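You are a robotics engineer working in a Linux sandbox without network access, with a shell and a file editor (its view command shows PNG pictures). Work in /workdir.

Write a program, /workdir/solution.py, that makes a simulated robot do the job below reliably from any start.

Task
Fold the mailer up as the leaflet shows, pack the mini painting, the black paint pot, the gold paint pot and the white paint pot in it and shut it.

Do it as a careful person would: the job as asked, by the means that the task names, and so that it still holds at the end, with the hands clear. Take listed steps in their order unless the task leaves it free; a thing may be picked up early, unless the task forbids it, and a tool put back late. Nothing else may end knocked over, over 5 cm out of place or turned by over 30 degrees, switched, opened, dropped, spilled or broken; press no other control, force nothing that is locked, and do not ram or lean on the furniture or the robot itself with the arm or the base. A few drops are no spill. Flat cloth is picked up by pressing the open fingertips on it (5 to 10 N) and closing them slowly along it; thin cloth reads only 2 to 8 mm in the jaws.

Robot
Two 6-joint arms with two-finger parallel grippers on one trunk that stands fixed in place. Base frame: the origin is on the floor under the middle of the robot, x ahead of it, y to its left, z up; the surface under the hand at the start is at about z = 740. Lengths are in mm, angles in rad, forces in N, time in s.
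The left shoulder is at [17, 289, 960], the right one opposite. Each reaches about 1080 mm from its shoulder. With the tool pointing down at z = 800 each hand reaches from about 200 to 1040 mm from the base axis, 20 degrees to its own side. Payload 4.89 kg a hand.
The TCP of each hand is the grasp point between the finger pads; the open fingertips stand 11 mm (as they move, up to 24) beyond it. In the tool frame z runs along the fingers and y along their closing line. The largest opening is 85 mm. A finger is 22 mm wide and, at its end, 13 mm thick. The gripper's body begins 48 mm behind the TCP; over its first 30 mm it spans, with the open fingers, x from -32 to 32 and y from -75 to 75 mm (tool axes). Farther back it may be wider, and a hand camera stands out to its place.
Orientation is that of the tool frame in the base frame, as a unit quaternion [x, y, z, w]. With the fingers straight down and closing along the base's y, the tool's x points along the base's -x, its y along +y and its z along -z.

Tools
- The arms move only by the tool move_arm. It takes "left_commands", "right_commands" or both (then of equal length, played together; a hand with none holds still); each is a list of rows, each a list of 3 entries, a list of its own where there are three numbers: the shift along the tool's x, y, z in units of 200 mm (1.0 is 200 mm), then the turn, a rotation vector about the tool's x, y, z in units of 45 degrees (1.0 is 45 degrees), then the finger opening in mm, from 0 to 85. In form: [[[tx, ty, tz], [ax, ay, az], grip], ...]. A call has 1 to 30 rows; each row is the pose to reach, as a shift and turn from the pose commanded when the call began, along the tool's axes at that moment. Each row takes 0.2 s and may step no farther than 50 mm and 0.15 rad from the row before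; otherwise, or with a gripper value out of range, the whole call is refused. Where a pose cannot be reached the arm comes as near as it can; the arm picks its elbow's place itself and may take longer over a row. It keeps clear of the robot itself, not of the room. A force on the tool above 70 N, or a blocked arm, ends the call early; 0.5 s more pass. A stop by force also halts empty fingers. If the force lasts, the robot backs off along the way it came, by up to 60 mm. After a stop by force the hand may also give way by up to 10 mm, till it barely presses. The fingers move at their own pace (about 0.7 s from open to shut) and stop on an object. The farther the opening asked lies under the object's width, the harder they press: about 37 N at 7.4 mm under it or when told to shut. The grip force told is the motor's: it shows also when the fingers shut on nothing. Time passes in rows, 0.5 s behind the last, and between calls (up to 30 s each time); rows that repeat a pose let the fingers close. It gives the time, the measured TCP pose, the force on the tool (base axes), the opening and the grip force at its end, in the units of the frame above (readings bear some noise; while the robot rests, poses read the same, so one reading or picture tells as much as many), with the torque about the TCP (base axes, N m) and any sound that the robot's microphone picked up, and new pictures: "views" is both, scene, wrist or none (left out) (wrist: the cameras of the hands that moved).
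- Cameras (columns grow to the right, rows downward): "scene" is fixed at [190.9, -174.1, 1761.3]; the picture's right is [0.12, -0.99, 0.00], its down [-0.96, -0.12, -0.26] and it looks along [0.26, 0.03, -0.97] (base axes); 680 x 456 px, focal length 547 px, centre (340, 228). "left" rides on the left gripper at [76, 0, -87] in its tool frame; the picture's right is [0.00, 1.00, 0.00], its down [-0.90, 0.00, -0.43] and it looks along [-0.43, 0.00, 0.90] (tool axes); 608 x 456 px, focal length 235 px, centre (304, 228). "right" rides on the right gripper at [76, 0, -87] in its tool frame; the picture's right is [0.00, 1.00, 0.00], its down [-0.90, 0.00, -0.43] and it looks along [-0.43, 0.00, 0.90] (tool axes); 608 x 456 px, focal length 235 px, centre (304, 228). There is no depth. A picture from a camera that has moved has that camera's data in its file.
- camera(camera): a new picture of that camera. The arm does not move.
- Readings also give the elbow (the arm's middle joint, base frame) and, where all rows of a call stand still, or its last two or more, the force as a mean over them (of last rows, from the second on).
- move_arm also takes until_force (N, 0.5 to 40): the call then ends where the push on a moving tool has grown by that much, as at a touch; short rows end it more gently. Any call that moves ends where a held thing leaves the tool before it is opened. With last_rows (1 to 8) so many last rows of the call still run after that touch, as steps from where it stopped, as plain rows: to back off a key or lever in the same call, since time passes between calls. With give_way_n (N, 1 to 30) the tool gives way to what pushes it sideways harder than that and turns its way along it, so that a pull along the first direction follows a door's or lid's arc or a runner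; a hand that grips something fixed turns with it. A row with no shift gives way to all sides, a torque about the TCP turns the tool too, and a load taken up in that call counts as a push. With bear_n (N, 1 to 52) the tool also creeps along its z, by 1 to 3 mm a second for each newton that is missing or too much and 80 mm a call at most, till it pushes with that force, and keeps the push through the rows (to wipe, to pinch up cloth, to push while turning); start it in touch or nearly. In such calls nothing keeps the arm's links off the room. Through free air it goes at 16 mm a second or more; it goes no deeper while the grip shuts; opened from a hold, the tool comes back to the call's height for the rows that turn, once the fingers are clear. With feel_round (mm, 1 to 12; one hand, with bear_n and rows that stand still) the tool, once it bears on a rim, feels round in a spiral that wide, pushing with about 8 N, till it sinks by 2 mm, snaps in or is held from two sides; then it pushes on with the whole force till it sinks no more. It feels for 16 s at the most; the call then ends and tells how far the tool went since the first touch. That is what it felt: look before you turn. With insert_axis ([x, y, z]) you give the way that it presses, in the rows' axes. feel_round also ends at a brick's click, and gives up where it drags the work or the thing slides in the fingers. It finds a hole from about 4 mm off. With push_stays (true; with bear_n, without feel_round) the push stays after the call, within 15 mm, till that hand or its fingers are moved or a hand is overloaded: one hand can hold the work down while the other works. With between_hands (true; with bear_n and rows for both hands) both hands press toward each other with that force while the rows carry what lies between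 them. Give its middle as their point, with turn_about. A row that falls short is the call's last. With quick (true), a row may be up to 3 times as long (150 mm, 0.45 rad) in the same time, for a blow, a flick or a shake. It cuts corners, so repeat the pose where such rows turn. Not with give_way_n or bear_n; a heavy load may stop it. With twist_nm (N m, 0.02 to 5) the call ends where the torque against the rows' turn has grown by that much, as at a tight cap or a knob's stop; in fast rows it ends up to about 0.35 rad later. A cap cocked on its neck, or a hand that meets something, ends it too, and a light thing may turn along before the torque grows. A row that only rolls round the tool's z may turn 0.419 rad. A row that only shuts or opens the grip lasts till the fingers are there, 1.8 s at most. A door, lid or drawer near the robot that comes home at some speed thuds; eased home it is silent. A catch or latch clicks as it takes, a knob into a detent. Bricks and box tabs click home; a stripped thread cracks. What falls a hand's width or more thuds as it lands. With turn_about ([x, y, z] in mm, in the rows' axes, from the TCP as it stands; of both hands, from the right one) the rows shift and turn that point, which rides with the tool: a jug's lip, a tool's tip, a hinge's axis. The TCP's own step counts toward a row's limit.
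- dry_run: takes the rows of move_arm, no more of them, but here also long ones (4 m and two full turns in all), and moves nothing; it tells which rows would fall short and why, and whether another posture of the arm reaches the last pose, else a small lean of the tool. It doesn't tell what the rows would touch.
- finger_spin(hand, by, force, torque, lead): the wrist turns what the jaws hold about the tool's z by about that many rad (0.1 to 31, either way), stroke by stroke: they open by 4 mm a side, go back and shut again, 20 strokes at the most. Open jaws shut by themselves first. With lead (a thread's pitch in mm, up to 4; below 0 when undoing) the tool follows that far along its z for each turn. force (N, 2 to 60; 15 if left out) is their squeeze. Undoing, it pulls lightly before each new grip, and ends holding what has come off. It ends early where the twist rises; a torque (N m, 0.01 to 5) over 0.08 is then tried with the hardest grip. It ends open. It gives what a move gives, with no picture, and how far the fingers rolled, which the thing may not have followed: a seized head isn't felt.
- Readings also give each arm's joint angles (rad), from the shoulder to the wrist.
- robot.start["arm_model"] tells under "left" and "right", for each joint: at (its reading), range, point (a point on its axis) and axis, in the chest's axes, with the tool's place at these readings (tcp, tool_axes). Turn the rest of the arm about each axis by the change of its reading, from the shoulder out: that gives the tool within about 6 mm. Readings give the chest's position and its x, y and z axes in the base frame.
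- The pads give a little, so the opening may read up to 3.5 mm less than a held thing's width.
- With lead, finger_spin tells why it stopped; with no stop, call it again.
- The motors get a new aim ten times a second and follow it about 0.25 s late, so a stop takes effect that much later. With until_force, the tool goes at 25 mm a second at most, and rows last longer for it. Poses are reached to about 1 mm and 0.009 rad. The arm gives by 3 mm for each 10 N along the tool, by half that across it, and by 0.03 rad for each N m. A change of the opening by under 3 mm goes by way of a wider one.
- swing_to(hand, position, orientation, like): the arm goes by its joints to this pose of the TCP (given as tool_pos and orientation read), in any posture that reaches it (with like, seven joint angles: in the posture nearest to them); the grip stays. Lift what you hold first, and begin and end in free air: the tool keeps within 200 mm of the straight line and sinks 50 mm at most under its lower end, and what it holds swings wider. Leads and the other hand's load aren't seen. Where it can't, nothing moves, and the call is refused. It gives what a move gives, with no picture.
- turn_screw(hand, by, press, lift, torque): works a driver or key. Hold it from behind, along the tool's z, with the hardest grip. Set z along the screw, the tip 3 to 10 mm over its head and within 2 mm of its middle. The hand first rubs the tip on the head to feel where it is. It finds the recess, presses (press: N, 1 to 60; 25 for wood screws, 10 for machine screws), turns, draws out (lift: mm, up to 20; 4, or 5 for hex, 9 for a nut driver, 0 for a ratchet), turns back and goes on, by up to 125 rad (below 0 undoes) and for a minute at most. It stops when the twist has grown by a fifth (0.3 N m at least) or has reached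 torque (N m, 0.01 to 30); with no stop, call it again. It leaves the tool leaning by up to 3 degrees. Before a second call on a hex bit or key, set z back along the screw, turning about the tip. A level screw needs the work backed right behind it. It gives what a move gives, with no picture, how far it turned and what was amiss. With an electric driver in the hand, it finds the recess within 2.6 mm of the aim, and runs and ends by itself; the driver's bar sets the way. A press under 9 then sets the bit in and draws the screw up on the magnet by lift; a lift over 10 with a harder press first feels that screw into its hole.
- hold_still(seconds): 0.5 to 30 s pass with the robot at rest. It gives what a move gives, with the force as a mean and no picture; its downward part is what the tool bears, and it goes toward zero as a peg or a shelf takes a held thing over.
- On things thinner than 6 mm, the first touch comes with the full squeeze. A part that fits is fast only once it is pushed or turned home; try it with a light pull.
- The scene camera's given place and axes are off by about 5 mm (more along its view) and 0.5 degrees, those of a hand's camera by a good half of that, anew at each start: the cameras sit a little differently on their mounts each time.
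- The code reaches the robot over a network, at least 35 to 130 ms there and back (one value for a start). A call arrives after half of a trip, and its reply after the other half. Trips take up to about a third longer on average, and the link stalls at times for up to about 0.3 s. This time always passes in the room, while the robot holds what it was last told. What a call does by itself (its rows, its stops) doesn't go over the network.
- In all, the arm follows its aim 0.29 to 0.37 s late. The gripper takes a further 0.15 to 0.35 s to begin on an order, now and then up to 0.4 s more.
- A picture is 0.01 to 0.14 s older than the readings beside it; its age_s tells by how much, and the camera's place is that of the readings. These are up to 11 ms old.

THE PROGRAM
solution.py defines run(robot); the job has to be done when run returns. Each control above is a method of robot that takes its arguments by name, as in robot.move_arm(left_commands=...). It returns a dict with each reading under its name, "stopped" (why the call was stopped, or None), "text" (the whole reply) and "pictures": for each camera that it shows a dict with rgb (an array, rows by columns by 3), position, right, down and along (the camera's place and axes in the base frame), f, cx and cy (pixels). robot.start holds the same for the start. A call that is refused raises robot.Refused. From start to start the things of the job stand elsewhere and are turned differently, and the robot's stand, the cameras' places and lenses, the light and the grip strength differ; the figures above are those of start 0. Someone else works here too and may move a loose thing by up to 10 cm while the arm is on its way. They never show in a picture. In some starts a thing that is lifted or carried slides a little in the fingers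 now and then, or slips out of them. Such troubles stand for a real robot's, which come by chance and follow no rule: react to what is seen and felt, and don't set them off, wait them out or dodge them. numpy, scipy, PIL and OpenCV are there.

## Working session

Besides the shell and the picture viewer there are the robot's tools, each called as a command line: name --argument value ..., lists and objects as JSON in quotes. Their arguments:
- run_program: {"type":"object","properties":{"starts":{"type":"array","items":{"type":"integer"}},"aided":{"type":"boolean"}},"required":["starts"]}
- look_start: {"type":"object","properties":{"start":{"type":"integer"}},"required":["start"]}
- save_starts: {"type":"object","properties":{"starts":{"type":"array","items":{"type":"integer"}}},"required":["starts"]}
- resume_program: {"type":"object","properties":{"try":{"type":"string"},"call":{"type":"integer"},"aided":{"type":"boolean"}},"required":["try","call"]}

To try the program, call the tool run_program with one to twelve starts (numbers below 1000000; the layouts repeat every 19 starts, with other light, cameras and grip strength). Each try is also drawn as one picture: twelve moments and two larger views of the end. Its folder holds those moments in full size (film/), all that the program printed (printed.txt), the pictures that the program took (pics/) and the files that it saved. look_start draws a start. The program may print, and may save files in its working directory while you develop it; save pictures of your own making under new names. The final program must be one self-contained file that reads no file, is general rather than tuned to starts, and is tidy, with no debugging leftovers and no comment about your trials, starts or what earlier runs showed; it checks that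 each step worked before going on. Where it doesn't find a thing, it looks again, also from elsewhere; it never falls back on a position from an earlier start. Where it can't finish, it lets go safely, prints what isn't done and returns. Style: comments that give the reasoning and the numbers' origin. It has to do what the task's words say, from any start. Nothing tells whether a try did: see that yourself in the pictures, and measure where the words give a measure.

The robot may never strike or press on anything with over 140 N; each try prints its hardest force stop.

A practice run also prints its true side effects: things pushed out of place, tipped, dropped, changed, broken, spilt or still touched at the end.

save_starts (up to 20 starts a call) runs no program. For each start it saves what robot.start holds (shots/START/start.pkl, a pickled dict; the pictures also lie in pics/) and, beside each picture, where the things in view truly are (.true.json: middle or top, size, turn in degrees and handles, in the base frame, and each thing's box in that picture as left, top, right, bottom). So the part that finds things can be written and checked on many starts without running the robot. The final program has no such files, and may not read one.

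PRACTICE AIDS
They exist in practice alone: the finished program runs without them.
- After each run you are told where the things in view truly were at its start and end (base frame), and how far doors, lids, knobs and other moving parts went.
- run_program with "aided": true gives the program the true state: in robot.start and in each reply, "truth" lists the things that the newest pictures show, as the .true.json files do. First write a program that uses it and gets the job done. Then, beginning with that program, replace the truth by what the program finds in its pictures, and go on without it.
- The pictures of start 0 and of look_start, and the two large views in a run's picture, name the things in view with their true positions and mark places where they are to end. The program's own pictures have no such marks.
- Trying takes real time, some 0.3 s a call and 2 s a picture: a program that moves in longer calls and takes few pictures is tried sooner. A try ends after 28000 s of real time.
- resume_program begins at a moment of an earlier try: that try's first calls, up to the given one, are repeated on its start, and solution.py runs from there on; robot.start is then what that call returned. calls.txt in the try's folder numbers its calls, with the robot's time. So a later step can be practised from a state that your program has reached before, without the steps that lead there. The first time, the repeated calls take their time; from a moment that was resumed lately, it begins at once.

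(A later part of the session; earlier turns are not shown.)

```bash
cd /workdir && cat src/d_fold.py src/e_pack.py | cut -c1-140 | head -330
```

```text
# ----------------------------------------------------------------------------------------------------------------------
# Folding the tray. Folded card springs back: a crease keeps about 0.6 of its bend, and a little more the longer it is
# held. So a wall that is to stand alone is bent to 150 degrees, and an ear to 170, and held for some seconds.

def holder(x, y, toward, lean, grip=0.0):
    """The pose, leaning over its camera, whose fingertips' lowest edge just touches the card at x, y."""
    return tips_at([x, y, CARD], aim(toward, lean), grip, spot=(PAD_HALF_WIDTH, 0.0))


class Crease:
    """Poses of the shut fingers outside a crease at `hinge`, whose panel points to the heading `out`."""

    def __init__(self, hinge, out):
        self.hinge, self.out = np.array([*hinge, 0.0]), out

    def __call__(self, u, z, lean=0.0):
        """Their inner tip edge is u from the crease and z above the table."""
        point = self.hinge + u * heading(self.out) + z * UP
        return tips_at(point, aim(self.out, lean), spot=(-PAD_HALF_WIDTH, 0.0))

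    def behind(self, angle, r, lean=0.0):
        """That edge is on the panel's outside, r from the crease, with the panel at `angle`."""
        return self(r * cos(angle) + MID * sin(angle), MID + r * sin(angle) - MID * cos(angle), lean)

    def rising(self, length, lean=0.0):
        """The poses that push a panel upright by its free edge, which rides 11 above their tips."""
        return [self((length - 4) * cos(a) + MID * sin(a), max(3.0, length * sin(a) - 11),
                     lean * np.clip((a - 20) / 45, 0, 1)) for a in range(14, 87, 6)]


class Folding(Handling):
    def lift_edge(self, hand, at, length, push=17.0):
        """Lifts a panel that lies flat: no finger gets under it, but pressed against its cut edge one carries it up.

        The push has to be firm for friction to beat the crease, and under half the holding hand's pressure, or the
        sheet slides. The arm gives by about 1 mm for 2 N. Bent to 43 degrees, the panel stays up by 20.
        """
        r = u = length - push / 2.0
        self.go(hand, at(length + 8, -MID), step=8, rest=1)
        for _ in range(4):
            self.go(hand, at(u, -MID), step=5, rest=2)
            force = self.force(hand) @ heading(at.out)
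            if abs(force - push) < push / 5:
                break
            u = np.clip(u - np.clip((push - force) / 2.2, -4, 4), r - 7, r + 7)
        shift = u - r
        arc = [at(shift + r * cos(a), (r + 2) * sin(a)) for a in (3, 6, 10, 14, 19, 24, 30, 36, 43)]
        self.go(hand, *arc, step=length / 7)
        self.go(hand, at(shift + length * 0.98, length * 0.35), at(shift + length + 3, max(3.0, length * 0.25 - 11)),
                step=15)

    def raise_front(self):
        """The front wall comes first, where the mailer lies: it is the handle by which the mailer is moved."""
        touch, at = holder(-30, 26, np.clip(90 - self.box.yaw, 90, 180), 33), Crease((28, -WALL_Y), -90)
        self.arrive(100, left=touch.raised(15), right=at(WALL_H + 8, 15))
        self.press("left", touch, 40, (0, -7))
        if self.folds["front"] < 12:
            self.lift_edge("right", at, WALL_H)
        # A far wall is reached with the hand leaning back.
        lean = next((a for a in (0, 8, 16) if overreach("right", self.box.place(at.behind(151, 42, a)))[0] < 0), 24)
        bend = [at.behind(a, 42, lean) for a in np.linspace(90, 151, 8)]
        self.go("right", *at.rising(WALL_H, lean), *bend, step=9, rest=3)
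        self.arms.wait(8)
        back = [at.behind(a, 42, lean) for a in (135, 118, 100)]
        self.go("right", *back, at(22, 45, lean), at(25, 90, lean), step=20)
        self.go("left", touch.raised(20), touch.shifted(20 * UP - 110 * touch.axes[:, 2]))
        self.folds["front"] = 83

    def raise_flap(self):
        """Bends the flap half way, as a handle: the back wall has no free edge but that beyond the lid and the flap."""
        touch, at = holder(0, 135, -90, 33, 85), Crease((0, FLAP_Y), 90)
        self.arrive(100, right=touch.raised(15), left=at(FLAP_LEN + 8, 15))
        self.press("right", touch, 38, (0, 7))
        if self.folds["flap"] < 12:
            self.lift_edge("left", at, FLAP_LEN)
        self.go("left", *at.rising(FLAP_LEN), at.behind(90, 35), at.behind(100, 35), step=9, rest=2)
        self.go("left", at(56, 35), step=25)
        self.go("right", touch.raised(20), touch.shifted(20 * UP - 90 * touch.axes[:, 2]))
        self.folds["flap"] = 48

    def raise_back(self):
        """Lifts the lid by the flap, gets under it, and slides down to the back wall so that only its crease is bent.

        The holding hand is on a side panel, out of the way of the lid as it swings over the floor.
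        """
        touch, at, reach = holder(-143, -15, 190, 24), Crease((-55, WALL_Y), 90), FLAP_Y - WALL_Y
        self.arrive(100, right=touch.raised(15), left=at(reach + 50, 18, 15))
        self.press("right", touch, 30)

        def on_flap(a):
            return at((reach + 2) * cos(a) - 17 * sin(a), MID + (reach + 2) * sin(a) + 17 * cos(a), 15)

        def behind(a):
            return at.behind(a, np.interp(a, [75, 115], [135, 44]), np.interp(a, [100, 140], [33, 10]))
        if self.folds["back"] < 15:
            self.go("left", on_flap(0), step=10, rest=2)
            self.go("left", *[on_flap(a) for a in range(5, 61, 5)], step=15, rest=2)
            self.go("left", *[on_flap(a) for a in (50, 40, 30)], at(reach + 15, 85, 25), at(reach + 10, 25, 33),
                    step=30)
        under = [at(reach * cos(a) - 10, MID + reach * sin(a) - 17, 33) for a in range(15, 61, 9)]
        self.go("left", *under, behind(67), behind(75), step=25, rest=2)
        self.go("left", *[behind(a) for a in np.linspace(81, 155, 11)], step=18, rest=3)
        self.arms.wait(8)
        self.go("left", *[at.behind(a, 44, lean) for a, lean in ((135, 15), (120, 22), (105, 28))],
                at(25, 45, 33), at(100, 80, 20), step=25)
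        self.go("right", touch.shifted([-10, 0, 30]), touch.shifted([-20, -100, 100]))
        # Laid over onto the side panels, the back ears get bent backward a little.
        self.folds.update({"back": 87, "lid": 3, ("back ear", 1): -8, ("back ear", -1): -8})

    def tuck_ear(self, side, end):
        """Sweeps an ear (`end`: 1 back, -1 front) round its upright crease with the side of the shut fingers.

        The hand leans away from the lid and its wing, and from the hand that holds the front wall.
        """
        hand = HAND_OF[side]

        def at(angle, off=0.0):
            along, out = heading(mirror(side, -end * angle)), heading(mirror(side, end * (90 - angle)))
            if end > 0:
                axes = aim(mirror(side, -np.clip(angle, 0, 90)), np.interp(angle, [40, 120], [35, 22]))
                radius, height = np.interp(angle, [40, 80], [41, 35]), 13
            else:
                cant, lean = np.interp(angle, [95, 155], [29, 5]), np.interp(angle, [95, 155], [3, 9])
                axes, radius, height = turn([0, side, 0], cant) @ aim(-90, lean), 35, 25
            half = PAD_HALF_WIDTH * abs(axes[:, 0] @ out) + PAD_THICKNESS * abs(axes[:, 1] @ out)
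            return tips_at([side * EAR_X, end * WALL_Y, height] + radius * along + (MID + half + off) * out, axes)
        self.bring(90, **{hand: at(-25, 8).shifted([side * 40, 0, 0])})
        self.go(hand, at(-25, 8), *[at(a) for a in range(-20, 171, 10)], step=15, rest=3)
        self.arms.wait(5)
        self.go(hand, *[at(a) for a in (150, 135, 120, 105, 90)], at(85, 12), step=20)

    def tuck_ears(self, side):
        self.steady(-side)
        for end, ear in ((1, ("back ear", side)), (-1, ("front ear", side))):
            if self.folds[ear] < 80:
                self.tuck_ear(side, end)
                self.folds[ear] = 98

    def square_back(self, side):
        """Pushes the lid, by its wing, a little past upright: a back wall that leans out would hold its ear high."""
        hand = HAND_OF[side]

        def at(x, y):
            return tips_at([side * x, y, 110], aim(mirror(side, 0), 8))
        self.bring(110, **{hand: at(190, 110)})
        self.go(hand, at(108, 110))
        self.go(hand, at(108, WALL_Y + PAD_THICKNESS - 2), step=12, rest=2)
        self.go(hand, at(108, 85), at(190, 85))
        self.folds["back"] = 88

    def lift_side(self, side):
        """The holding hand tips the mailer until the side panel's edge is 38 up; the other gets under and raises it."""
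        hand, other = HAND_OF[side], HAND_OF[-side]
        self.steady(-side)
        if self.folds["inner", -side] > 60:
            pivot = SIDE_X + MID
        else:
            pivot = SIDE_X + SIDE_LEN
            self.square_back(side)
        at, hold = Crease((side * SIDE_X, -20), mirror(side, 0)), self.pose_of(other)
        tilt = np.degrees(np.arcsin(38 / (pivot + SIDE_X + SIDE_LEN)))
        self.bring(90, **{hand: at(SIDE_LEN + 15, 15, 33)})
        self.go(other, hold.swung(np.array([-side * pivot, 0, 0]), [0, -side, 0], tilt), step=8, rest=1)
        self.go(hand, at(SIDE_LEN - 14, 15, 33), step=15, rest=1)
        under = [at(SIDE_LEN * cos(a) - 10, MID + SIDE_LEN * sin(a) - 17, 33) for a in range(19, 61, 7)]
        self.move({other: [hold], hand: under[:1]}, step=6)
        upright = [at.behind(a, 100, lean) for a, lean in ((66, 33), (78, 22), (90, 10))]
        self.go(hand, *under[1:], *upright, step=15, rest=3)
        self.go(hand, at.behind(70, 100, 20), at(SIDE_LEN, 85, 20))
        self.folds.update({("outer", side): 42, ("top", side): 1, ("inner", side): 1})

    def roll_in(self, side):
        """The inner finger pushes the side panel upright, over the ears and down; then both fingers pinch the wall."""
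        hand = HAND_OF[side]
        self.steady(-side)
        if self.folds["inner", -side] < 60:
            # The inner wall fits between the front and back walls only when they are upright.
            self.go(HAND_OF[-side], self.on_front(-side, 89))

        def pusher(x, z, y=-14.0, gap=43.0):
            """The pose with the inner finger's back at x and its tip at z."""
            return tips_at([side * x, y, z], aim(-90, 12), gap, spot=(0, side * (PAD_THICKNESS + gap / 2)))
        up = [pusher(SIDE_X + SIDE_LEN * cos(a) + MID, SIDE_LEN * sin(a) - 14) for a in range(34, 91, 8)]
        over = [pusher(EAR_X + 44 * cos(a) + 3 * sin(a), 57 + 44 * sin(a) - 2 * cos(a)) for a in range(100, 181, 10)]
        self.bring(140, **{hand: pusher(SIDE_X + SIDE_LEN + 5, 50)})
        self.go(hand, *up, step=18)
        self.go(hand, *over, step=12)
        self.go(hand, pusher(43, 38, -8), pusher(43, 19, -3), step=8, rest=1)
        # The outer finger stays on the outer wall while the inner one closes in.
        for gap, z in ((32, 16), (21, 16), (14, 14), (9, 12)):
            self.go(hand, pusher(SIDE_X + MID + 1 - gap - PAD_THICKNESS, z, -3, gap), rest=1)
        self.go(hand, self.on_side(side), rest=2)
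        self.holds.add(hand)
        if not 7 < self.arms.gap(hand) < 12:
            self.folds.update({(name, side): 54 for name in ("outer", "top", "inner")})
            raise Trouble("the inner wall did not come down beside the outer one")
        self.folds.update({"front": 89, "back": 85})
        self.folds.update({(name, side): 90 for name in ("front ear", "back ear", "outer", "top", "inner")})

    def seat_tabs(self):
        """Presses on both side walls, until each tab has been heard to click into its slot; else pinches them anew."""
        on = {HAND_OF[side]: tips_at([side * 86, -5, TOP], aim(-90, 8), spot=(PAD_HALF_WIDTH, 0.0)) for side in (1, -1)}
        for again in range(TRIES):
            for side in (1, -1) if again else ():
                self.steady(side)
            for hand in sorted(self.holds, reverse=True):
                self.let_go(hand)
            self.arrive(100, **{hand: pose.raised(12) for hand, pose in on.items()})
            # 8 mm of the arm's give is about 16 N.
            self.move({hand: [pose.raised(-8)] for hand, pose in on.items()}, step=6, rest=5)
            self.move({hand: [pose.raised(30)] for hand, pose in on.items()})
            if self.arms.clicks >= 2:
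                return
        print("The tabs were not heard to click.")

    def fold_tray(self):
        """The least angles lie about 10 degrees under those to which the creases spring back."""
        self.repeat("the front wall does not stand", self.raise_front, {"front": 72})
        self.repeat("the mailer does not slide", partial(self.carry, self.flat_place, keep_hold=False))
        self.repeat("the tuck flap does not bend", self.raise_flap, {"flap": 32})
        self.repeat("the back wall does not stand", self.raise_back, {"back": 78})
        self.repeat("the mailer does not slide", partial(self.carry, self.work_place, keep_hold=True))
        for side in (1, -1):
            self.repeat("the ears do not stay in", partial(self.tuck_ears, side),
                        {("back ear", side): 80, ("front ear", side): 80})
        for side in (-1, 1):
            self.repeat("a side wall does not rise", partial(self.lift_side, side), {("outer", side): 28})
            self.repeat("an inner wall does not go down", partial(self.roll_in, side))
        self.repeat("the tabs do not lock", self.seat_tabs, {("outer", 1): 82, ("outer", -1): 82})


# ----------------------------------------------------------------------------------------------------------------------
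# Packing. The tray is 165 x 100 inside and its walls are 58 high. The wings come down along the side walls and the flap
# along the front wall, so the goods keep within x = +-75 and behind y = -46.5. The painting (70 x 50) lies front left,
# one pot (40 across) beside it, and the other two stand in a row behind them.

BOARD = TABLE + 6
FLOOR = TABLE + CARD
FINGER = 13.0
FRONT_ROW, BACK_ROW = -17.0, 28.5
# How far a good may stick out of its row: in front, that is where the flap's room begins.
PLAY = 4.5
# At the walls' height the finger links stand 27 outside the pads, so the pads keep within x = +-55.
PAD_ROOM = 55.0
# Free ground between the mailer and the board, where the hand passes the wing.
LAY_BY = (200.0, -10.0)

# A berth: the hand's lean, the grip's depth, the way along the floor from where the good goes down to where it is let
# go, the x to which it is then pushed, and the hand's cant. A good is let go near the middle, or with the links canted
# off the wall. The back row lies under the flap and takes more lean.
Berth = namedtuple("Berth", "lean depth way end cant")
PAINTING_BERTH = Berth(6, 10, [(-8, FRONT_ROW)], -32, 0)
POT_BERTHS = (Berth(22, 12, [(26, 24), (18, BACK_ROW), (-20, BACK_ROW)], -42, 0),
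              Berth(22, 12, [(26, 24), (20, BACK_ROW)], None, 0),
              Berth(6, 9, [(38, FRONT_ROW - 2)], None, 9))


def reach_in(x, y, z, lean, grip=0.0, gap=None, cant=0.0):
    """The fingertips at x, y, z in the mailer. Higher up the hand leans 11 degrees more, to pass the flap."""
    return tips_at([x, y, z], turn([0, -1, 0], cant) @ aim(-90, lean + np.interp(z, [18, 33], [0, 11])), grip, gap)


def way_out(grip=0.0):
    """Out over the front wall, and on to where the gripper's body (75 to each side) can turn clear of the flap."""
    return [reach_in(10, -25, 85, 6, grip), reach_in(10, -78, 100, 6, grip)]


def held(good, x, y, z, grip=0.0):
    """The hand's pose with the middle of the good's foot at x, y, z in the mailer."""
    berth = good.berth
    rise = good.height - berth.depth + good.width / 2 * sin(berth.cant)
    return reach_in(x, y, z + rise, berth.lean, grip, good.width, berth.cant)


class Packing(Folding):
    def __init__(self, robot):
        super().__init__(robot)
        self.goods, self.unseen = make_goods(), set()

    def inside(self, frame):
        return frame is not None and bool(np.all(np.abs(self.box.local(frame.origin)[:2]) < (80, 48)))

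    def lying(self, good):
        """A good's x and y in the mailer's frame."""
        return self.box.local(good.frame.origin)[:2]

    def spot(self, good, views, near, far):
        """Where the pictures show a good within `far` mm of the frame `near`, on whatever it stands on; or None."""
        found = good.find(views, near, far)
        if found is None:
            return None
        frame, view = found
        ground = FLOOR if self.inside(frame) else BOARD if good.on_board(view, frame) else TABLE
        if abs(ground - frame.origin[2]) > 0.1:
            found = good.find([view], Frame([*frame.origin[:2], ground], 0), 14)
        return found and found[0]

    def overlook(self, goods):
        """Looks for goods from high up. A drawing on the leaflet can pass for one, but not from two sides alike."""
        sightings = {good: {} for good in goods}
        for good in goods:
            good.frame = None
        for x, y, camera in ((130, -130, 180), (150, -190, 240), (170, 40, 210), (260, -120, 150)):
            self.fly(HIGH, right=tips_at([self.edge + x, y, TABLE + HIGH], aim(camera), 85))
            for view, good in product(self.views("scene", "right"), goods):
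                frame = good.frame or self.spot(good, [view], Frame([self.edge + 250, -50, BOARD], 0), 400)
                if frame is not None:
                    seen = sightings[good]
                    seen[tuple(view.eye.round(-1))] = frame
                    # 15 mm is what the scene camera's 5 mm and 0.5 degrees come to on the table.
                    if sum(frame.offset(other)[0] < 15 for other in seen.values()) > 1:
                        good.frame = frame
            if all(good.frame for good in goods):
                return

    def near_views(self, point):
        """Views of a point on the table from near by, from one side and then another."""
        for camera in (180, 240):
            self.fly(110, right=tips_at(point + 20 * heading(camera) + 170 * UP, aim(camera), 85))
            yield from self.views("right")

    def close_up(self, good):
        """Looks for a good within 130 mm of where it was: it may have been moved by 100."""
        for view in self.near_views(good.frame.origin):
            frame = self.spot(good, [view], good.frame, 130)
            if frame is not None:
                good.frame = frame
                return True
```

```bash
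cd /workdir && sed -n 100,330p src/e_pack.py; cat mk.sh; ls; ls tries 2>/dev/null | tail -12
```

```text
        return False

    def find_fallen(self, good):
        """Looks beside the mailer for a good that has slipped onto its wall and tumbled. Gives a Fallen or None."""
        views = list(self.near_views(self.box.world([*LAY_BY, 0])))
        others = [other.frame.origin for other in self.goods if other is not good and other.frame is not None]
        places = self.box.world([[x, y, 0] for x, y in product(range(108, 330, 24), range(-120, 121, 24))])
        guesses = [Frame(place, self.box.yaw + spin)
                   for place, spin in product(places[cdist(places, others).min(axis=1) > 35], range(96, 270, 12))]
        postures = [Fallen(good, *size, tilt) for size, tilt in product({good.size, good.size[::-1]}, (0, 20, 40))]
        share, fallen = max(((fallen.find(views, guesses), fallen) for fallen in postures), key=itemgetter(0))
        # The corners of the mailer and the board can stand for about half of a silhouette.
        return fallen if share > 0.7 else None

    def look_in(self, good):
        """Tells whether a good lies in the mailer. The hand stays before the flap or above it, its camera looks in."""
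        for x, y, z, camera in ((-20, -78, 100, 35), (66, -75, 100, 165), (60, -35, CLEAR, 180)):
            self.bring(z, right=tips_at([x, y, z], aim(camera), 85))
            views = self.views(*HANDS)
            self.see(views)
            frame = self.spot(good, views[1:], Frame(self.box.world([0, 0, CARD]), 0), 66)
            if self.inside(frame):
                good.frame = frame
                return True
        return False

    def stand_off(self):
        """Takes the right hand past the wing, which still stands out to x = 125."""
        self.bring(100, right=tips_at([200, -78, 130], aim(-90), 85))

    def hunt(self, good):
        """Looks for a good where it was last, in the mailer, and then all over the table. Tells whether it is seen."""
        last = good.frame
        if last is not None and not self.inside(last) and self.close_up(good) or self.look_in(good):
            return True
        self.overlook([good])
        if good.frame is not None and not self.inside(good.frame):
            return self.close_up(good)
        good.frame = good.frame or last
        return False

    def grasp_heading(self, good):
        """The camera's side for a grasp. Round a pot it is the one that leaves the fingers the most room."""
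        if not good.round:
            return 180 + wrap(good.frame.yaw - 180, 180)
        others = [other.frame.origin for other in self.goods if other is not good and other.frame is not None]
        # The tray counts as a block of pots, whose middles lie 20 inside its outline.
        others += [self.box.world([x, y, 0]) for x, y in product(range(-72, 73, 24), range(-33, 34, 22))]

        def merit(camera):
            fingers = good.frame.origin + np.outer([40, -40], heading(camera + 90))
            # The wrist leans over the camera; within 290 of the arm's base the arm would fold into itself.
            wrist = np.linalg.norm((good.frame.origin + 110 * heading(camera) - ARM_BASES["right"])[:2])
            return cdist(fingers, others).min(initial=60) - abs(camera - 180) / 20 + min(0, wrist - 290)
        return max(range(120, 271 if self.box.offset(good.frame)[0] < 200 else 241, 15), key=merit)

    def grasp(self, good, down, least, most):
        """Goes down through poses in the base frame, unless the fingers touch something, and grips a width."""
        if self.arms.go("right", *down, step=5, until_force=8):
            raise Trouble(f"the fingers landed on something beside the {good.name}")
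        self.arms.grip("right", 0)
        # The opening may read 3.5 under the width.
        if not least - 4 < self.arms.gap("right") < most + 4:
            raise Trouble(f"the {good.name} is not in the fingers")

    def pick(self, good):
        """Grips a good. On the table it gets a last look from just above."""
        berth = good.berth
        if self.inside(good.frame):
            poses = [held(good, *self.lying(good), z, good.width + 10) for z in (31, 20, CARD)]
            self.go("right", *way_out(good.width + 10)[::-1], poses[0], rest=2)
            down = [self.box.place(pose) for pose in poses[1:]]
        else:
            grasp = tips_at(good.frame.origin + (good.height - berth.depth) * UP,
                            aim(self.grasp_heading(good), berth.lean), min(85, good.width + 18), good.width)
            self.fly(110, right=grasp.raised(55))
            frame = self.spot(good, self.views("right"), good.frame, 10)
            if frame is None or frame.offset(good.frame)[0] > 7:
                raise Trouble(f"the {good.name} has moved")
            down = [grasp.raised(22), grasp]
        self.grasp(good, down, good.width, good.width)

    def hemmed_in(self, thing):
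        """Whether it lies within 40 of the side wall, where an upright hand would meet the wall or the wing."""
        return self.lying(thing)[0] - thing.width / 2 < SIDE_X + 40

    def fetch(self, good, fallen=None):
        """Takes a good that has fallen beside the mailer to the lay-by, with the hand leaning away under the wing.

        Near the wall the fingers have to close along it, however the good lies. One that is on its side and gripped
        across its width is let go tipped back by 45 degrees; past 30 it drops onto its broad face.
        """
        thing = fallen or good
        spin = thing.frame.yaw - self.box.yaw
        camera = np.clip(wrap(spin, 90), -20, 20) if self.hemmed_in(thing) else wrap(spin + 45, 180) - 45

        def at(x, y, axes, grip=0.0):
            """The pads at its middle, or as low as the table lets them."""
            return tips_at([x, y, max(15, thing.height / 2)] + 8 * axes[:, 2], axes, grip, good.size[0])
        grasp = at(*self.lying(thing), aim(camera, 33), min(85, thing.width + 20))
        self.bring(110, right=grasp.shifted(-70 * grasp.axes[:, 2]))
        self.grasp(good, [self.box.place(grasp)], good.height, 80)
        gap, good.frame = self.arms.gap("right"), Frame(self.box.world([*LAY_BY, 0]), 0)
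        down = at(*LAY_BY, aim(0, 33 - 45 * (min(gap, thing.height) > 30)))
        lifted = [self.pose_of("right").shifted([10, 0, 15]), at(*LAY_BY, grasp.axes).raised(15), down.raised(15)]
        self.go("right", *lifted, step=20, carrying=True)
        self.go("right", down.raised(-15), step=5, until_force=6)
        self.arms.grip("right", min(85, gap + 10))
        self.go("right", self.pose_of("right").shifted(-60 * down.axes[:, 2]), step=20)

    def put_in(self, good):
        """Carries a good low and over free floor, so that a slip does no harm, and sets it down by touch."""
        carry, way = partial(self.go, "right", carrying=True), good.berth.way
        x, y = way[0]
        if self.inside(good.frame):
            carry(*[held(good, *self.lying(good), z) for z in (8, 20, 31)], step=12)
        else:
            # 32 up clears the other goods (23 high); a foot at 72 clears the wall, with the 11 degrees of lean.
            carry(self.pose_of("right").raised(32), held(good, 190, -10, 40), step=30, rest=1)
            if not self.see(self.views(*HANDS)):
                raise Trouble("the mailer is not to be seen")
            carry(*[held(good, *point, 72) for point in ((170, FRONT_ROW), (40, FRONT_ROW), (x, min(y, 0)))], step=30)
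        carry(held(good, x, y, 31), step=14, rest=1)
        carry(held(good, x, y, 20), held(good, x, y, CARD + 1.2), step=5, until_force=8)
        # A good that has slid in the fingers lands early by less than the grip's depth; on another good, by more.
        height = self.pose_of("right").at[2] - held(good, x, y, 0).at[2]
        if height > 12:
            raise Trouble(f"the {good.name} does not reach the mailer's floor")
        carry(*[held(good, *point, height) for point in way], step=6, rest=1)
        # The squeeze is eased first: out of the full one the fingers spring open and knock what lies beside them.
        self.go("right", *[self.pose_of("right").gripping(good.width + slack) for slack in (-5, 4)])
        self.go("right", *[held(good, *way[-1], z, good.width + 4) for z in (8, 20, 31)], step=12)
        self.go("right", *way_out(good.width + 4))

    def transfer(self, good):
        arms = self.arms
        self.pick(good)
        try:
            self.put_in(good)
            good.frame = Frame(self.box.world([*good.berth.way[-1], CARD]), 0)
        except Trouble:
            # What is still in the fingers is lowered until it stands; what has slipped lies about under the hand.
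            pose = arms.sent["right"]
            good.frame = Frame([*pose.tip[:2], BOARD], 0)
            # It may have landed on its face, and the painting's back is plain white.
            good.shares.pop("warm", None)
            if pose.grip == 0 and arms.gap("right") > 30:
                arms.go("right", pose.raised(TABLE + 8 - pose.tip[2]), step=10, until_force=6)
            raise

    def nudge(self, good):
        """Pushes a good to the left along the mailer's floor, with shut fingers that come down 5 beside it."""
        x, y = self.lying(good)

        def at(x, z):
            return reach_in(x + good.width / 2 + FINGER, np.clip(y, -25, 29), z, good.berth.lean)
        self.go("right", *way_out()[::-1], at(x + 5, 38), rest=2)
        if self.go("right", at(x + 5, 30), at(x + 5, 12), step=6, until_force=8):
            raise Trouble(f"there is no room for the fingers beside the {good.name}")
        self.go("right", at(good.berth.end, 12), step=10, rest=1)
        self.go("right", at(good.berth.end + 5, 14), at(good.berth.end + 5, 38), *way_out())

    def drag(self, good):
        """Slides a good that has fallen in to its row and along that, by its top: the pads grip better than card."""
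        (x, y), (goal_x, goal_y), top = self.lying(good), good.berth.way[-1], CARD + good.height

        def at(x, y, z):
            """The fingertips' lowest edge 4 before the middle, which keeps their other edge off the back wall."""
            lean = np.interp(y, [FRONT_ROW, BACK_ROW], [17, 33])
            return tips_at([np.clip(x, -PAD_ROOM, PAD_ROOM), y - 4, z], aim(-90, lean), spot=(PAD_HALF_WIDTH, 0.0))
        self.go("right", *way_out()[::-1], at(x, y, top + 12), rest=2)
        # 2.5 mm of the arm's give is about 7 N.
        if self.go("right", at(x, y, top - 2.5), step=5, until_force=15):
            raise Trouble(f"the {good.name} does not stand on the mailer's floor")
        self.go("right", at(x, goal_y, top - 2.5), at(goal_x, goal_y, top - 2.5), step=5, rest=2)
        self.go("right", at(goal_x, goal_y, top + 12), *way_out())

    def next_step(self, good):
        """What brings a good nearer to its berth; None if it is there."""
        if not self.inside(good.frame):
            return self.fetch if self.hemmed_in(good) else self.transfer
        (x, y), berth, half = self.lying(good), good.berth, good.width / 2
        across = y + good.outline(good.frame.yaw - self.box.yaw)[0][:, 1] - berth.way[-1][1]
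        in_row = np.abs(across).max() < good.size[0] / 2 + PLAY
        # A camera this low errs by up to 5; the next good's fingers push the rest.
        if in_row and abs(x - (berth.end or berth.way[-1][0])) < 8:
            return None
        if in_row and berth.end is not None and berth.end < x < PAD_ROOM - 5 - FINGER - half:
            return self.nudge
        # Only a grip turns the painting straight.
        return self.transfer if not good.round and abs(x) + half + 3 < PAD_ROOM else self.drag

    def pack(self, good, berths):
        """Looks where a good is and brings it a step on, until it is seen in the first of the berths.

        One that has slipped and fallen in takes the first berth of the row that is nearest.
        """
        for _ in range(3 * TRIES):
            self.fly(CLEAR, left=self.lookout("left", 220))
            seen, inside = self.hunt(good), self.inside(good.frame)
            good.berth = min(berths, key=lambda berth: inside and abs(berth.way[-1][1] - self.lying(good)[1]))
            fallen = None if seen else self.find_fallen(good)
            step = self.next_step(good) if seen else fallen and partial(self.fetch, fallen=fallen)
            if step is None:
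                break
            if not self.attempt(partial(step, good)):
                self.look()
        if not self.inside(good.frame):
            raise Trouble(f"the {good.name} is not packed")
        if not seen:
            # It slipped over the tray and is nowhere outside, so it lies in there on its side or hidden.
            self.unseen.add(good.name)
        self.stand_off()

    def pack_all(self):
        painting, *pots = self.goods
        self.overlook(self.goods)
        self.pack(painting, [PAINTING_BERTH])
        free = list(POT_BERTHS)
        for pot in pots:
            self.pack(pot, free)
            free.remove(pot.berth)
        for good in self.goods[:-1]:
            if good.name not in self.unseen and not self.look_in(good):
                self.pack(good, [good.berth])
        self.stand_off()
        self.look()
#!/bin/bash
cd /workdir; cat src/*.py dev/dbg.py dev/$1.py > solution.py; python3 -m py_compile solution.py; date +%T
__pycache__
dev
last.sh
mk.sh
old
pics
runs
shots
solution.py
src
start0
tmp
```

```bash
cd /workdir && ls runs | tail -12; ls runs/068_start160; tail -40 runs/068_start160/printed.txt | cut -c1-260; cat dev/dbg.py | head -70; cat dev/s2.py
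```

```text
067_start156
067_start157
067_start158
067_start159
068_start113
068_start135
068_start158
068_start160
068_start161
068_start162
068_start163
068_start164
calls.txt
film
film.png
log.txt
pics
printed.txt
shot001.pkl
shot002.pkl
shot003.pkl
shot004.pkl
shot005.pkl
shot006.pkl
shot007.pkl
shot008.pkl
shot009.pkl
shot010.pkl
shot011.pkl
shot012.pkl
shot013.pkl
shot014.pkl
shot015.pkl
shot016.pkl
shot017.pkl
shot018.pkl
shot019.pkl
shot020.pkl
shot021.pkl
shot022.pkl
shot023.pkl
shot024.pkl
shot025.pkl
shot026.pkl
shot027.pkl
shot028.pkl
shot029.pkl
shot030.pkl
shot031.pkl
shot032.pkl
shot033.pkl
shot034.pkl
shot035.pkl
shot036.pkl
shot037.pkl
shot038.pkl
shot039.pkl
shot040.pkl
shot041.pkl
shot042.pkl
shot043.pkl
shot044.pkl
shot045.pkl
shot046.pkl
shot047.pkl
shot048.pkl
shot049.pkl
shot050.pkl
shot051.pkl
shot052.pkl
shot053.pkl
shot054.pkl
shot055.pkl
shot056.pkl
shot057.pkl
shot058.pkl
shot059.pkl
shot060.pkl
shot061.pkl
shot062.pkl
shot063.pkl
shot064.pkl
shot065.pkl
shot066.pkl
shot067.pkl
shot068.pkl
shot069.pkl
shot070.pkl
solution.py
Setback: stopped in row 8 (right hand): the held thing left the tool; the commanded pose is now the measured one.
The mailer is folded, packed and shut.


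# ---- development helpers
import os, json, time, sys, pickle
np.set_printoptions(precision=1, suppress=True, linewidth=200)
_log=open('log.txt','w')
def log(*a,**k):
    _log.write(' '.join(str(x) for x in a)+'\n'); _log.flush()
_print=print
def print(*a):
    log('  PRINT',*a); _print(*[str(x)[:150] for x in a])
SHORT={'front wall':'F','back wall':'B','lid':'Lid','tuck flap':'T','left front ear':'lfe','right front ear':'rfe','left back ear':'lbe','right back ear':'rbe','left outer wall':'lo','left wall top':'lt','left inner wall':'li','right outer wall':'ro','right wall top':'rt','right inner wall':'ri','left lid wing':'lw','right lid wing':'rw'}
KEY={'front wall':'front','back wall':'back','lid':'lid','tuck flap':'flap'}
for _s,_n in ((1,'right'),(-1,'left')):
    for _a,_b in (('front ear','front ear'),('back ear','back ear'),('outer wall','outer'),('wall top','top'),('inner wall','inner'),('lid wing','wing')): KEY[_n+' '+_a]=(_b,_s)
START=int(os.getcwd().split('start')[-1]) if 'start' in os.getcwd() else -1
class Spy:
    def __init__(s,r):
        s.r=r; s.start=r.start; s.Refused=r.Refused; s.n=0; s.T={t['name']:t for t in r.start.get('truth',[])}; s.clock=r.start['clock']; s.job=None; s.last={}; s.shots=0; s.seen={}
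    def __getattr__(s,k):
        f=getattr(s.r,k)
        def g(*a,**kw):
            rep=f(*a,**kw); s.n+=1; s.clock=rep.get('clock',s.clock)
            if 'truth' in rep: s.T={t['name']:t for t in rep['truth']}; s.seen.update(s.T)
            if rep.get('stopped'): log('   STOP',s.n,rep['stopped'][:100])
            for l in rep.get('text','').splitlines():
                if 'sound' in l or 'heard' in l or 'click' in l: log('   SOUND',s.n,l)
            return rep
        return g
def true_frame(T):
    m=T['mailer']; yaws=[m['yaw']]
    for k,d in (('front wall',180),('back wall',0),('left outer wall',90),('right outer wall',-90),('lid',0),('tuck flap',0)):
        if 'mailer '+k in T:
            a=T['mailer '+k]['axis']; yaws.append(m['yaw']+wrap(np.degrees(np.arctan2(a[1],a[0]))-d-m['yaw'])); break
    return Frame([m['centre'][0],m['centre'][1],740.],np.mean(yaws))
def changed(spy):
    """true angles and place that changed since they were last logged"""
    T=spy.T; now={v:T['mailer '+k]['now'] for k,v in SHORT.items() if 'mailer '+k in T}; out=[]
        if abs(v-spy.last.get(k,0))>1.6: out.append(f"{k}={v:.0f}"); spy.last[k]=v
    for n,t in T.items():
        if n=='mailer' or 'paint' in n:
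            p=np.array([*t['centre'],t['yaw'],t['tilt']])
            if np.abs(p-spy.last.get(n,1e3)).max()>1.1:
                spy.last[n]=p; q=p[:3] if n=='mailer' or spy.job.box is None else (true_frame(T) if 'mailer' in T else spy.job.box).local(p[:3])
                out.append(f"{n[:4]}@{q.round().astype(int)}{t['yaw']:.0f}t{t['tilt']}")
    return ' '.join(out)
def caller():
    f=sys._getframe(2)
    while f.f_code.co_name in ('go','move','bring','fly','grip','_move','<dictcomp>','<genexpr>','<listcomp>','see','_see'): f=f.f_back
    return f"{f.f_code.co_name}:{f.f_lineno}"
_arms_move=Arms.move
def _move(self,ways,*a,**k):
    try: return _arms_move(self,ways,*a,**k)
    finally:
        spy=self.robot; X=spy.job.box or Frame([0,0,740],0); s=f"{spy.clock:.0f}s #{spy.n} {caller()} {changed(spy)}"
        for h in HANDS:
            F=X.axes.T@self.force(h); p=self.measured(h)
            if h in ways: s+=f" | {h[0]}{X.local(p.tip).round().astype(int)} g{self.gap(h):.1f}"+(f" F{F.round().astype(int)}" if np.abs(F).max()>1.6 else '')
        log(s)
Arms.move=_move
_settle0=Arms.settle
def _settle(self,h):
    was=h in self.adrift; e=self.measured(h).at-self.sent[h].at; _settle0(self,h)
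    if was: log('   PIN',h,e,self.measured(h).at-self.sent[h].at,'REFUSED' if h in self.adrift else '')
    elif np.linalg.norm(e)>5.5: log('   OFF',h,e)
Arms.settle=_settle
_views0=Handling.views
def _views(self,*cams):
    spy=self.robot; spy.seen={}; V=_views0(self,*cams); spy.T=dict(spy.seen); spy.shots+=1; pics={}
```

```bash
cd /workdir && for s in 160 161 162; do echo == $s; grep -n "tuck_flap\|press_home" runs/068_start$s/log.txt | cut -c1-170; tail -4 runs/068_start$s/log.txt | cut -c1-220; done
```

```text
== 160
404:  SEE 65 glance<tuck_flap True [0.92]  err[-0.4  0.9] 0.4 rt:93/83 lt:98/84 
406:793s #401 tuck_flap:1634  | r[ 95 -12  73] g50.0
410:802s #405 tuck_flap:1637 whit@[ 37 -19  15]-103t0 | l[ -9  25 153] g85.0
411:806s #406 tuck_flap:1638 Lid=51 | l[-10 -53 125] g85.8
412:808s #407 tuck_flap:1639  | l[ -9 -39 117] g56.6 F[-1  1  2]
413:810s #408 tuck_flap:1641  | l[-10 -38 111] g56.6
414:811s #409 tuck_flap:1641 T=50 | l[-10 -36 105] g56.6
415:812s #410 tuck_flap:1641 T=65 | l[-10 -32  99] g56.6
416:814s #411 tuck_flap:1641 T=80 | l[-10 -26  93] g56.7 F[ 1 -1  2]
417:816s #412 tuck_flap:1641 T=96 | l[-10 -19  86] g56.7 F[ 1 -3  3]
418:817s #413 tuck_flap:1641 T=109 | l[-10 -12  83] g55.5 F[-1 -2  4]
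419:819s #414 tuck_flap:1641 T=117 | l[-10  -7  82] g57.3 F[-1 -2  7]
420:821s #415 tuck_flap:1643 Lid=55 T=114 | l[-10 -10  78] g56.9 F[-1 -3  6]
421:822s #416 tuck_flap:1643 Lid=59 T=112 | l[-10 -13  74] g56.9 F[ 0 -1  8]
423:825s #418 tuck_flap:1643 F=83 Lid=65 T=120 blac@[-43  28  15]-117t0 | l[-11 -12  71] g52.3 F[ 0  6 10]
425:828s #420 tuck_flap:1643 Lid=75 T=97 mail@[508 346 741]-90t0 mini@[-38 -18  11]178t0 blac@[-42  29  15]-117t0 gold@[18 28 15]-103t0 whit@[ 37 -19  15]-103t0 | l[-10 -
427:830s #422 tuck_flap:1643 Lid=82 T=94 | l[-10 -19  63] g56.4 F[1 2 3]
428:833s #423 tuck_flap:1644 Lid=85 T=93 | l[-10 -32  66] g85.2 F[0 2 4]
429:835s #424 tuck_flap:1645 Lid=91 T=88 | l[-10 -32  63] g85.6 F[-1  1  5]
430:837s #425 tuck_flap:1646  | l[-10 -32  73] g85.1
431:839s #426 tuck_flap:1647 B=91 blac@[-43  28  15]-117t0 | l[-11 -32 153] g85.1
433:842s #428 tuck_flap:1648 mail@[509 348 741]-90t0 | r[ 95 -12  97] g49.9
441:  SEE 68 glance<press_home True [0.98]  at[507.9 348.7] -89.9 
443:862s #441 press_home:1656  | l[  1 -26  54] g0.0 F[ 2 -2  6]
444:866s #443 press_home:1659 mini@[-37 -18  11]178t0 | l[  0 -26  64] g0.0
  SEE 69 look:823<_look True [0.98, 0.8, 0.73, 0.76, 0.81, 0.78, 0.72, 0.75, 0.74, 0.75, 0.98] Lid~91 at[508.1 348.7] -89.9 
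874s #447 look:822  | l[-140  -40  220] g85.1 | r[140 -40 220] g85.0
  SEE 70 look:823<_look True [0.98, 0.98, 0.7, 0.76, 0.81, 0.87, 0.84, 0.76, 0.65, 0.62, 0.98] Lid~91 at[508.3 348.8] -89.9 
  PRINT The mailer is folded, packed and shut.
== 161
406:  SEE 65 glance<tuck_flap True [0.91]  err[ 0.  -1.1] 0.3 rt:99/87 lt:103/83 
408:812s #399 tuck_flap:1634  | r[ 94 -12  72] g50.3
412:821s #403 tuck_flap:1637  | l[-10  24 152] g84.9
413:824s #404 tuck_flap:1638 Lid=51 mail@[508 333 741]-91t0 | l[-10 -54 125] g84.9 F[-1  1  2]
414:826s #405 tuck_flap:1639 mini@[-36 -17  11]177t0 | l[ -9 -40 117] g56.3 F[0 1 2]
415:827s #406 tuck_flap:1641  | l[-10 -37 112] g56.3 F[0 1 2]
416:828s #407 tuck_flap:1641 T=51 | l[-10 -36 105] g56.3
417:830s #408 tuck_flap:1641 T=67 | l[-10 -32  98] g56.6 F[ 1 -1  2]
418:832s #409 tuck_flap:1641 Lid=53 T=79 | l[-10 -27  92] g56.6 F[ 1 -2  2]
419:833s #410 tuck_flap:1641 T=96 | l[-10 -19  86] g56.6 F[-2 -3  2]
420:834s #411 tuck_flap:1641 T=108 | l[-10 -12  82] g57.2 F[ 1 -4  5]
421:836s #412 tuck_flap:1641 T=118 | l[-10  -7  81] g57.6 F[ 0 -3  5]
422:838s #413 tuck_flap:1643 Lid=57 T=116 | l[-10 -10  76] g56.4 F[-1 -3  7]
423:840s #414 tuck_flap:1643 Lid=60 | l[-10 -11  73] g56.7 F[2 1 6]
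424:841s #415 tuck_flap:1643 Lid=64 T=114 | l[-10 -13  70] g57.0 F[2 3 7]
426:844s #417 tuck_flap:1643 Lid=74 T=101 mail@[510 333 741]-92t0 mini@[-36 -17  11]176t0 blac@[-41  28  15]-126t0 | l[-10 -18  67] g56.8 F[ 0 -1  7]
427:846s #418 tuck_flap:1643 Lid=81 T=97 | l[-10 -20  63] g56.8 F[-2  1  5]
428:848s #419 tuck_flap:1644 Lid=84 T=95 | l[ -9 -32  66] g85.2 F[0 3 4]
429:849s #420 tuck_flap:1645 Lid=91 T=88 | l[ -9 -32  63] g85.5 F[-1  1  6]
430:851s #421 tuck_flap:1646  | l[-10 -33  73] g85.2
431:852s #422 tuck_flap:1647 B=91 | l[ -9 -34 153] g85.2
433:856s #424 tuck_flap:1648  | r[ 94 -13  97] g50.1 F[-2  0  1]
441:  SEE 68 glance<press_home True [0.97]  err[-0.1 -2. ] -0.0 T:60/88 rt:100/87 lt:104/83 
443:876s #437 press_home:1656  | l[  0 -26  54] g0.1 F[ 0 -1  4]
444:881s #439 press_home:1659  | l[  0 -26  63] g0.1
  SEE 69 look:823<_look True [0.98, 0.94, 0.72, 0.75, 0.77, 0.77, 0.75, 0.74, 0.75, 0.76, 0.98] Lid~90 err[-0.1 -1.2] -0.0 rt:105/87 lt:106/83 
888s #443 look:822  | l[-139  -43  221] g85.2 | r[141 -35 223] g85.1
  SEE 70 look:823<_look True [0.97, 0.97, 0.74, 0.76, 0.79, 0.84, 0.83, 0.75, 0.64, 0.62, 0.97] Lid~92 err[-0.2 -1.1] -0.1 rt:100/87 lt:104/83 
  PRINT The mailer is folded, packed and shut.
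== 162
460:  SEE 74 glance<tuck_flap True [0.91]  err[-0.9 -1.5] -0.4 
462:925s #445 tuck_flap:1634  | r[ 96 -10  73] g50.4
465:931s #448 tuck_flap:1637  | l[-12  29 152] g85.2
466:934s #449 tuck_flap:1638 B=91 Lid=51 | l[ -9 -53 125] g85.2 F[1 2 2]
467:936s #450 tuck_flap:1639  | l[ -9 -39 118] g56.5 F[-1  1  2]
468:937s #451 tuck_flap:1641 mail@[506 328 741]-92t0 | l[-10 -38 111] g56.5
469:939s #452 tuck_flap:1641 T=50 li=98 | l[ -9 -37 105] g56.5
470:940s #453 tuck_flap:1641 T=65 | l[-10 -32  99] g56.5
471:941s #454 tuck_flap:1641 T=79 | l[-10 -27  93] g56.8 F[-2 -2  2]
472:943s #455 tuck_flap:1641 T=94 | l[-10 -20  87] g56.8 F[-1 -3  2]
473:944s #456 tuck_flap:1641 T=106 gold@[19 30 15]83t0 | l[-11 -13  84] g57.2 F[-1 -4  2]
474:945s #457 tuck_flap:1641 T=115 | l[-10  -8  81] g57.2 F[-2 -4  5]
475:946s #458 tuck_flap:1643 Lid=56 | l[-10 -10  77] g57.6 F[-2  0  3]
476:948s #459 tuck_flap:1643 Lid=59 T=113 | l[-10 -12  73] g57.9 F[0 4 4]
477:949s #460 tuck_flap:1643 Lid=64 T=111 | l[-10 -14  71] g58.4 F[-2  5  5]
478:950s #461 tuck_flap:1643 Lid=68 T=108 | l[-10 -16  69] g58.0 F[-2  4  6]
479:951s #462 tuck_flap:1643 Lid=74 T=104 | l[-10 -18  67] g58.3 F[-1  2  9]
480:953s #463 tuck_flap:1644 Lid=91 T=88 | l[-10 -33  64] g85.3
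481:954s #464 tuck_flap:1645  | l[-10 -32  63] g85.5 F[-1  0  5]
482:956s #465 tuck_flap:1646  | l[ -9 -33  74] g85.2
483:958s #466 tuck_flap:1647  | l[ -9 -32 152] g85.2
485:960s #468 tuck_flap:1648  | r[ 95 -11  98] g50.2
493:  SEE 77 glance<press_home True [0.97]  err[-0.4 -1.1] -0.1 T:60/88 
495:980s #481 press_home:1656  | l[  0 -26  54] g0.2 F[ 0 -2  6]
496:985s #483 press_home:1659  | l[  0 -26  64] g0.2
  SEE 78 look:823<_look True [0.97, 0.88, 0.74, 0.72, 0.82, 0.76, 0.71, 0.71, 0.7, 0.7, 0.97] Lid~90 err[-0.3 -1.4] -0.1 T:60/88 
994s #487 look:822  | l[-137  -45  221] g85.3 | r[142 -34 220] g85.1
  SEE 79 look:823<_look True [0.98, 0.98, 0.7, 0.76, 0.8, 0.88, 0.82, 0.75, 0.64, 0.6, 0.98] Lid~89 err[-0.2 -1. ] -0.0 T:60/88 
  PRINT The mailer is folded, packed and shut.
```

```bash
cd /workdir && cat dev/s2.py; echo ----; cat dev/mkr.py | head -40; echo ----; cat dev/r1.py | head -50; echo; sed -n 70,120p dev/dbg.py; sed -n 395,425p runs/068_start160/calls.txt | cut -c1-200
```

```text
----
"""python3 dev/mkr.py run shot 'drops' -> dev/r1.py"""
import sys,pickle,re,numpy as np
run,n,drops=sys.argv[1],int(sys.argv[2]),sys.argv[3]
d=pickle.load(open(f'/workdir/runs/{run}/shot{n:03d}.pkl','rb')); edge=float(re.search(r'EDGE (\S+)',open(f'/workdir/runs/{run}/log.txt').read()).group(1))
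body=sys.argv[4] if len(sys.argv)>4 else 'job.look(); job.pack_all(); job.close()'
open('/workdir/dev/r1.py','w').write(f'''
DROPS={drops}
_put0=Packing.put_in
def _put(self,good):
    plan=DROPS.get(good.name[:4])
    if not plan or self.inside(good.frame): return _put0(self,good)
    p=plan.pop(0); self.go("right",self.pose_of("right").raised(32),step=30)
    if isinstance(p,list):
        x,y=p; self.go("right",held(good,190,-10,40),held(good,170,y,72),step=30); xs=[v for v in np.arange(x+90,x-61,-30) if v<170]
        self.go("right",*[held(good,v,y,72,0 if v>x else good.width+3) for v in xs],step=31)
    elif p!='lift':
        self.go("right",held(good,190,-10,40),step=30)
        if p[2]>45: self.go("right",held(good,170,-17,72),step=30)
        self.go("right",held(good,*p),step=30)
    self.arms.grip("right",good.width+10); self.arms.wait(1); self.arms.grip("right",0); log('  DROP',good.name[:4],p)
    raise Trouble("INJECTED DROP")
Packing.put_in=_put
def each(job,names):
    job.look(); job.overlook(job.goods); free=list(POT_BERTHS)
    for name in names:
        g=next(g for g in job.goods if g.name[:4]==name)
        try: job.pack(g,[PAINTING_BERTH] if name=='mini' else free)
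        except Trouble as t: print('FAILED',t); job.withdraw()
        if g.berth in free: free.remove(g.berth)
def run(robot):
    job=Shutting(robot); job.mounts={{k:np.array(v) for k,v in { {k:v.tolist() for k,v in d['mounts'].items()} }.items()}}
    job.box=Frame({d['box'][0].tolist()},{float(d['box'][1])}); job.folds={ {k:float(v) for k,v in d['folds'].items()} }; job.choose_places({edge})
    job.arms.clicks=2
    try:
        {body}; print("DONE")
    except (Trouble,robot.Refused) as t:
        job.withdraw(); print("Not done",t)
''')
----

DROPS={'mini':[(62,-17,72)],'blac':[(70,-17,72)],'gold':[(70,-17,72)],'whit':[(72,-17,72)]}
_put0=Packing.put_in
def _put(self,good):
    plan=DROPS.get(good.name[:4])
    if not plan or self.inside(good.frame): return _put0(self,good)
    p=plan.pop(0); self.go("right",self.pose_of("right").raised(32),step=30)
    if isinstance(p,list):
        x,y=p; self.go("right",held(good,190,-10,40),held(good,170,y,72),step=30); xs=[v for v in np.arange(x+90,x-61,-30) if v<170]
        self.go("right",*[held(good,v,y,72,0 if v>x else good.width+3) for v in xs],step=31)
    elif p!='lift':
        self.go("right",held(good,190,-10,40),step=30)
        if p[2]>45: self.go("right",held(good,170,-17,72),step=30)
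        self.go("right",held(good,*p),step=30)
    self.arms.grip("right",good.width+10); self.arms.wait(1); self.arms.grip("right",0); log('  DROP',good.name[:4],p)
    raise Trouble("INJECTED DROP")
Packing.put_in=_put
def each(job,names):
    job.look(); job.overlook(job.goods); free=list(POT_BERTHS)
    for name in names:
        g=next(g for g in job.goods if g.name[:4]==name)
        try: job.pack(g,[PAINTING_BERTH] if name=='mini' else free)
        except Trouble as t: print('FAILED',t); job.withdraw()
        if g.berth in free: free.remove(g.berth)
def run(robot):
    job=Shutting(robot); job.mounts={k:np.array(v) for k,v in {'left': [1.6883755133124405, -1.9107675722567485, 3.4275347562074447, 0.06453820256408872, 0.05637189250359923, -0.01799261846222459], 'right': [-1.297216475815526, 1.4994666483895613, -1.8437937208612447, -0.08781444200074212, -0.12177641816242607, -0.0363238961535966], 'scene': [0.0, 0.0, 0.0, 0.0, 0.0, 0.0]}.items()}
    job.box=Frame([503.6820664886843, 335.2172594908538, 740.0],-89.41147160799021); job.folds={'front': 89.0, 'back': 85.0, 'lid': 7.849957763256581, 'flap': 47.95558848317793, ('front ear', 1): 90.0, ('back ear', 1): 90.0, ('outer', 1): 90.0, ('top', 1): 90.0, ('inner', 1): 90.0, ('wing', 1): 1.7568792871665826, ('front ear', -1): 90.0, ('back ear', -1): 90.0, ('outer', -1): 89.02665536548925, ('top', -1): 90.02228462626627, ('inner', -1): 90.0, ('wing', -1): 1.9159476823624912}; job.choose_places(305.40356961221636)
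    job.arms.clicks=2
    try:
        each(job,['mini','blac','gold','whit']); job.look_in(job.goods[0]); job.stand_off(); job.look(); job.close(); print("DONE")
    except (Trouble,robot.Refused) as t:
        job.withdraw(); print("Not done",t)

    spy=self.robot; spy.seen={}; V=_views0(self,*cams); spy.T=dict(spy.seen); spy.shots+=1; pics={}
    for v in V:
        p=dict(v.picture); p['png']=cv2.imencode('.png',np.asarray(p.pop('rgb'))[...,::-1])[1]; pics[v.camera]=p
    f=sys._getframe(1)
    pickle.dump(dict(tag=f.f_code.co_name+'<'+f.f_back.f_code.co_name,pics=pics,truth=spy.T,folds=dict(self.folds),box=self.box and (self.box.origin,self.box.yaw),mounts=dict(self.mounts),
                     hands={h:(self.arms.measured(h).at,self.arms.measured(h).axes,self.arms.gap(h)) for h in HANDS}),open(f'shot{spy.shots:03d}.pkl','wb'))
    return V
Handling.views=_views
FALLBACK=False
_fit0=fit; _shares=[]
def fit(*a,**k):
    r=_fit0(*a,**k); _shares.append(round(float(r[1]),2)); return r
def compare(self,tag,ok,unsure=()):
    spy=self.robot; T=spy.T; s=f"  SEE {spy.shots} {tag} {ok} {_shares}"; _shares.clear()
    s+=' '+' '.join(f"{SHORT[k]}~{self.folds[v]:.0f}" for k,v in KEY.items() if v in unsure)
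    if 'mailer' in T:
        X=true_frame(T); s+=f" err{(self.box.origin-X.origin)[:2]} {wrap(self.box.yaw-X.yaw):.1f}"; d,a=self.box.offset(X); bad=d>4.5 or a>2.5
        if bad and FALLBACK and ok: self.box=X
        for k,v in KEY.items():
            if 'mailer '+k in T:
                t=T['mailer '+k]['now']; e=abs(t-self.folds[v])
                if e>(5 if v in unsure else 9): s+=f" {SHORT[k]}:{self.folds[v]:.0f}/{t:.0f}"
                if e>8 and v in unsure:
                    bad=True
                    if FALLBACK: self.folds[v]=t
        if bad: s+=' WRONG'
    else: s+=f" at{self.box.origin[:2]} {self.box.yaw:.1f}"
    log(s,changed(spy))
_see0=Handling.see
def _see(self,views,unsure=(),*a,**k):
    ok=_see0(self,views,unsure,*a,**k); compare(self,caller()+'<'+sys._getframe(2).f_code.co_name,ok,unsure); return ok
Handling.see=_see
_in0=Handling.in_place
def _in(self):
    ok=_in0(self); compare(self,'glance<'+sys._getframe(2).f_code.co_name,ok); return ok
Handling.in_place=_in
_cal0=Handling.calibrate
def _cal(self):
    log('  EDGE',self.edge,_shares); _cal0(self); compare(self,f"calibrated {[m.round(2).tolist() for m in self.mounts.values()]}",True)
Handling.calibrate=_cal
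_spot0=Packing.spot
def _spot(self,good,views,near,far):
    f=_spot0(self,good,views,near,far); spy=self.robot; s=f"  SPOT {spy.shots} {good.name[:4]} {sys._getframe(1).f_code.co_name} "
    s+='none' if f is None else f"{self.box.local(f.origin)}"+('' if good.round else f" {wrap(f.yaw-self.box.yaw,180):.0f}")
    if good.name in spy.T and f is not None:
        t=spy.T[good.name]; e=f.origin-[*t['centre'][:2],t['foot_top_z'][0]]; s+=f" err{e}"+('' if good.round else f" {wrap(f.yaw-t['yaw'],180):.0f}")
        if np.abs(e).max()>(16 if far>200 else 4.5): s+=' WRONG'
    log(s,changed(spy)); return f
Packing.spot=_spot
_init0=Shutting.__init__
def _init(self,robot):
395 785.1 s camera
396 785.2 s camera
397 790.1 s move_arm
398 790.2 s camera
399 790.3 s camera
400 792.0 s move_arm
401 793.2 s move_arm
402 794.9 s move_arm
403 797.0 s move_arm
404 799.0 s move_arm
405 802.5 s move_arm
406 806.1 s move_arm
407 808.4 s move_arm
408 809.8 s move_arm
409 811.1 s move_arm
410 812.4 s move_arm
411 813.6 s move_arm
412 815.5 s move_arm
413 817.4 s move_arm
414 819.3 s move_arm
415 820.6 s move_arm
416 821.9 s move_arm
417 823.0 s move_arm
418 824.7 s move_arm
419 826.0 s move_arm
420 827.7 s move_arm
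421 828.8 s move_arm
422 830.3 s move_arm
423 832.7 s move_arm
424 835.4 s move_arm
425 836.6 s move_arm
```

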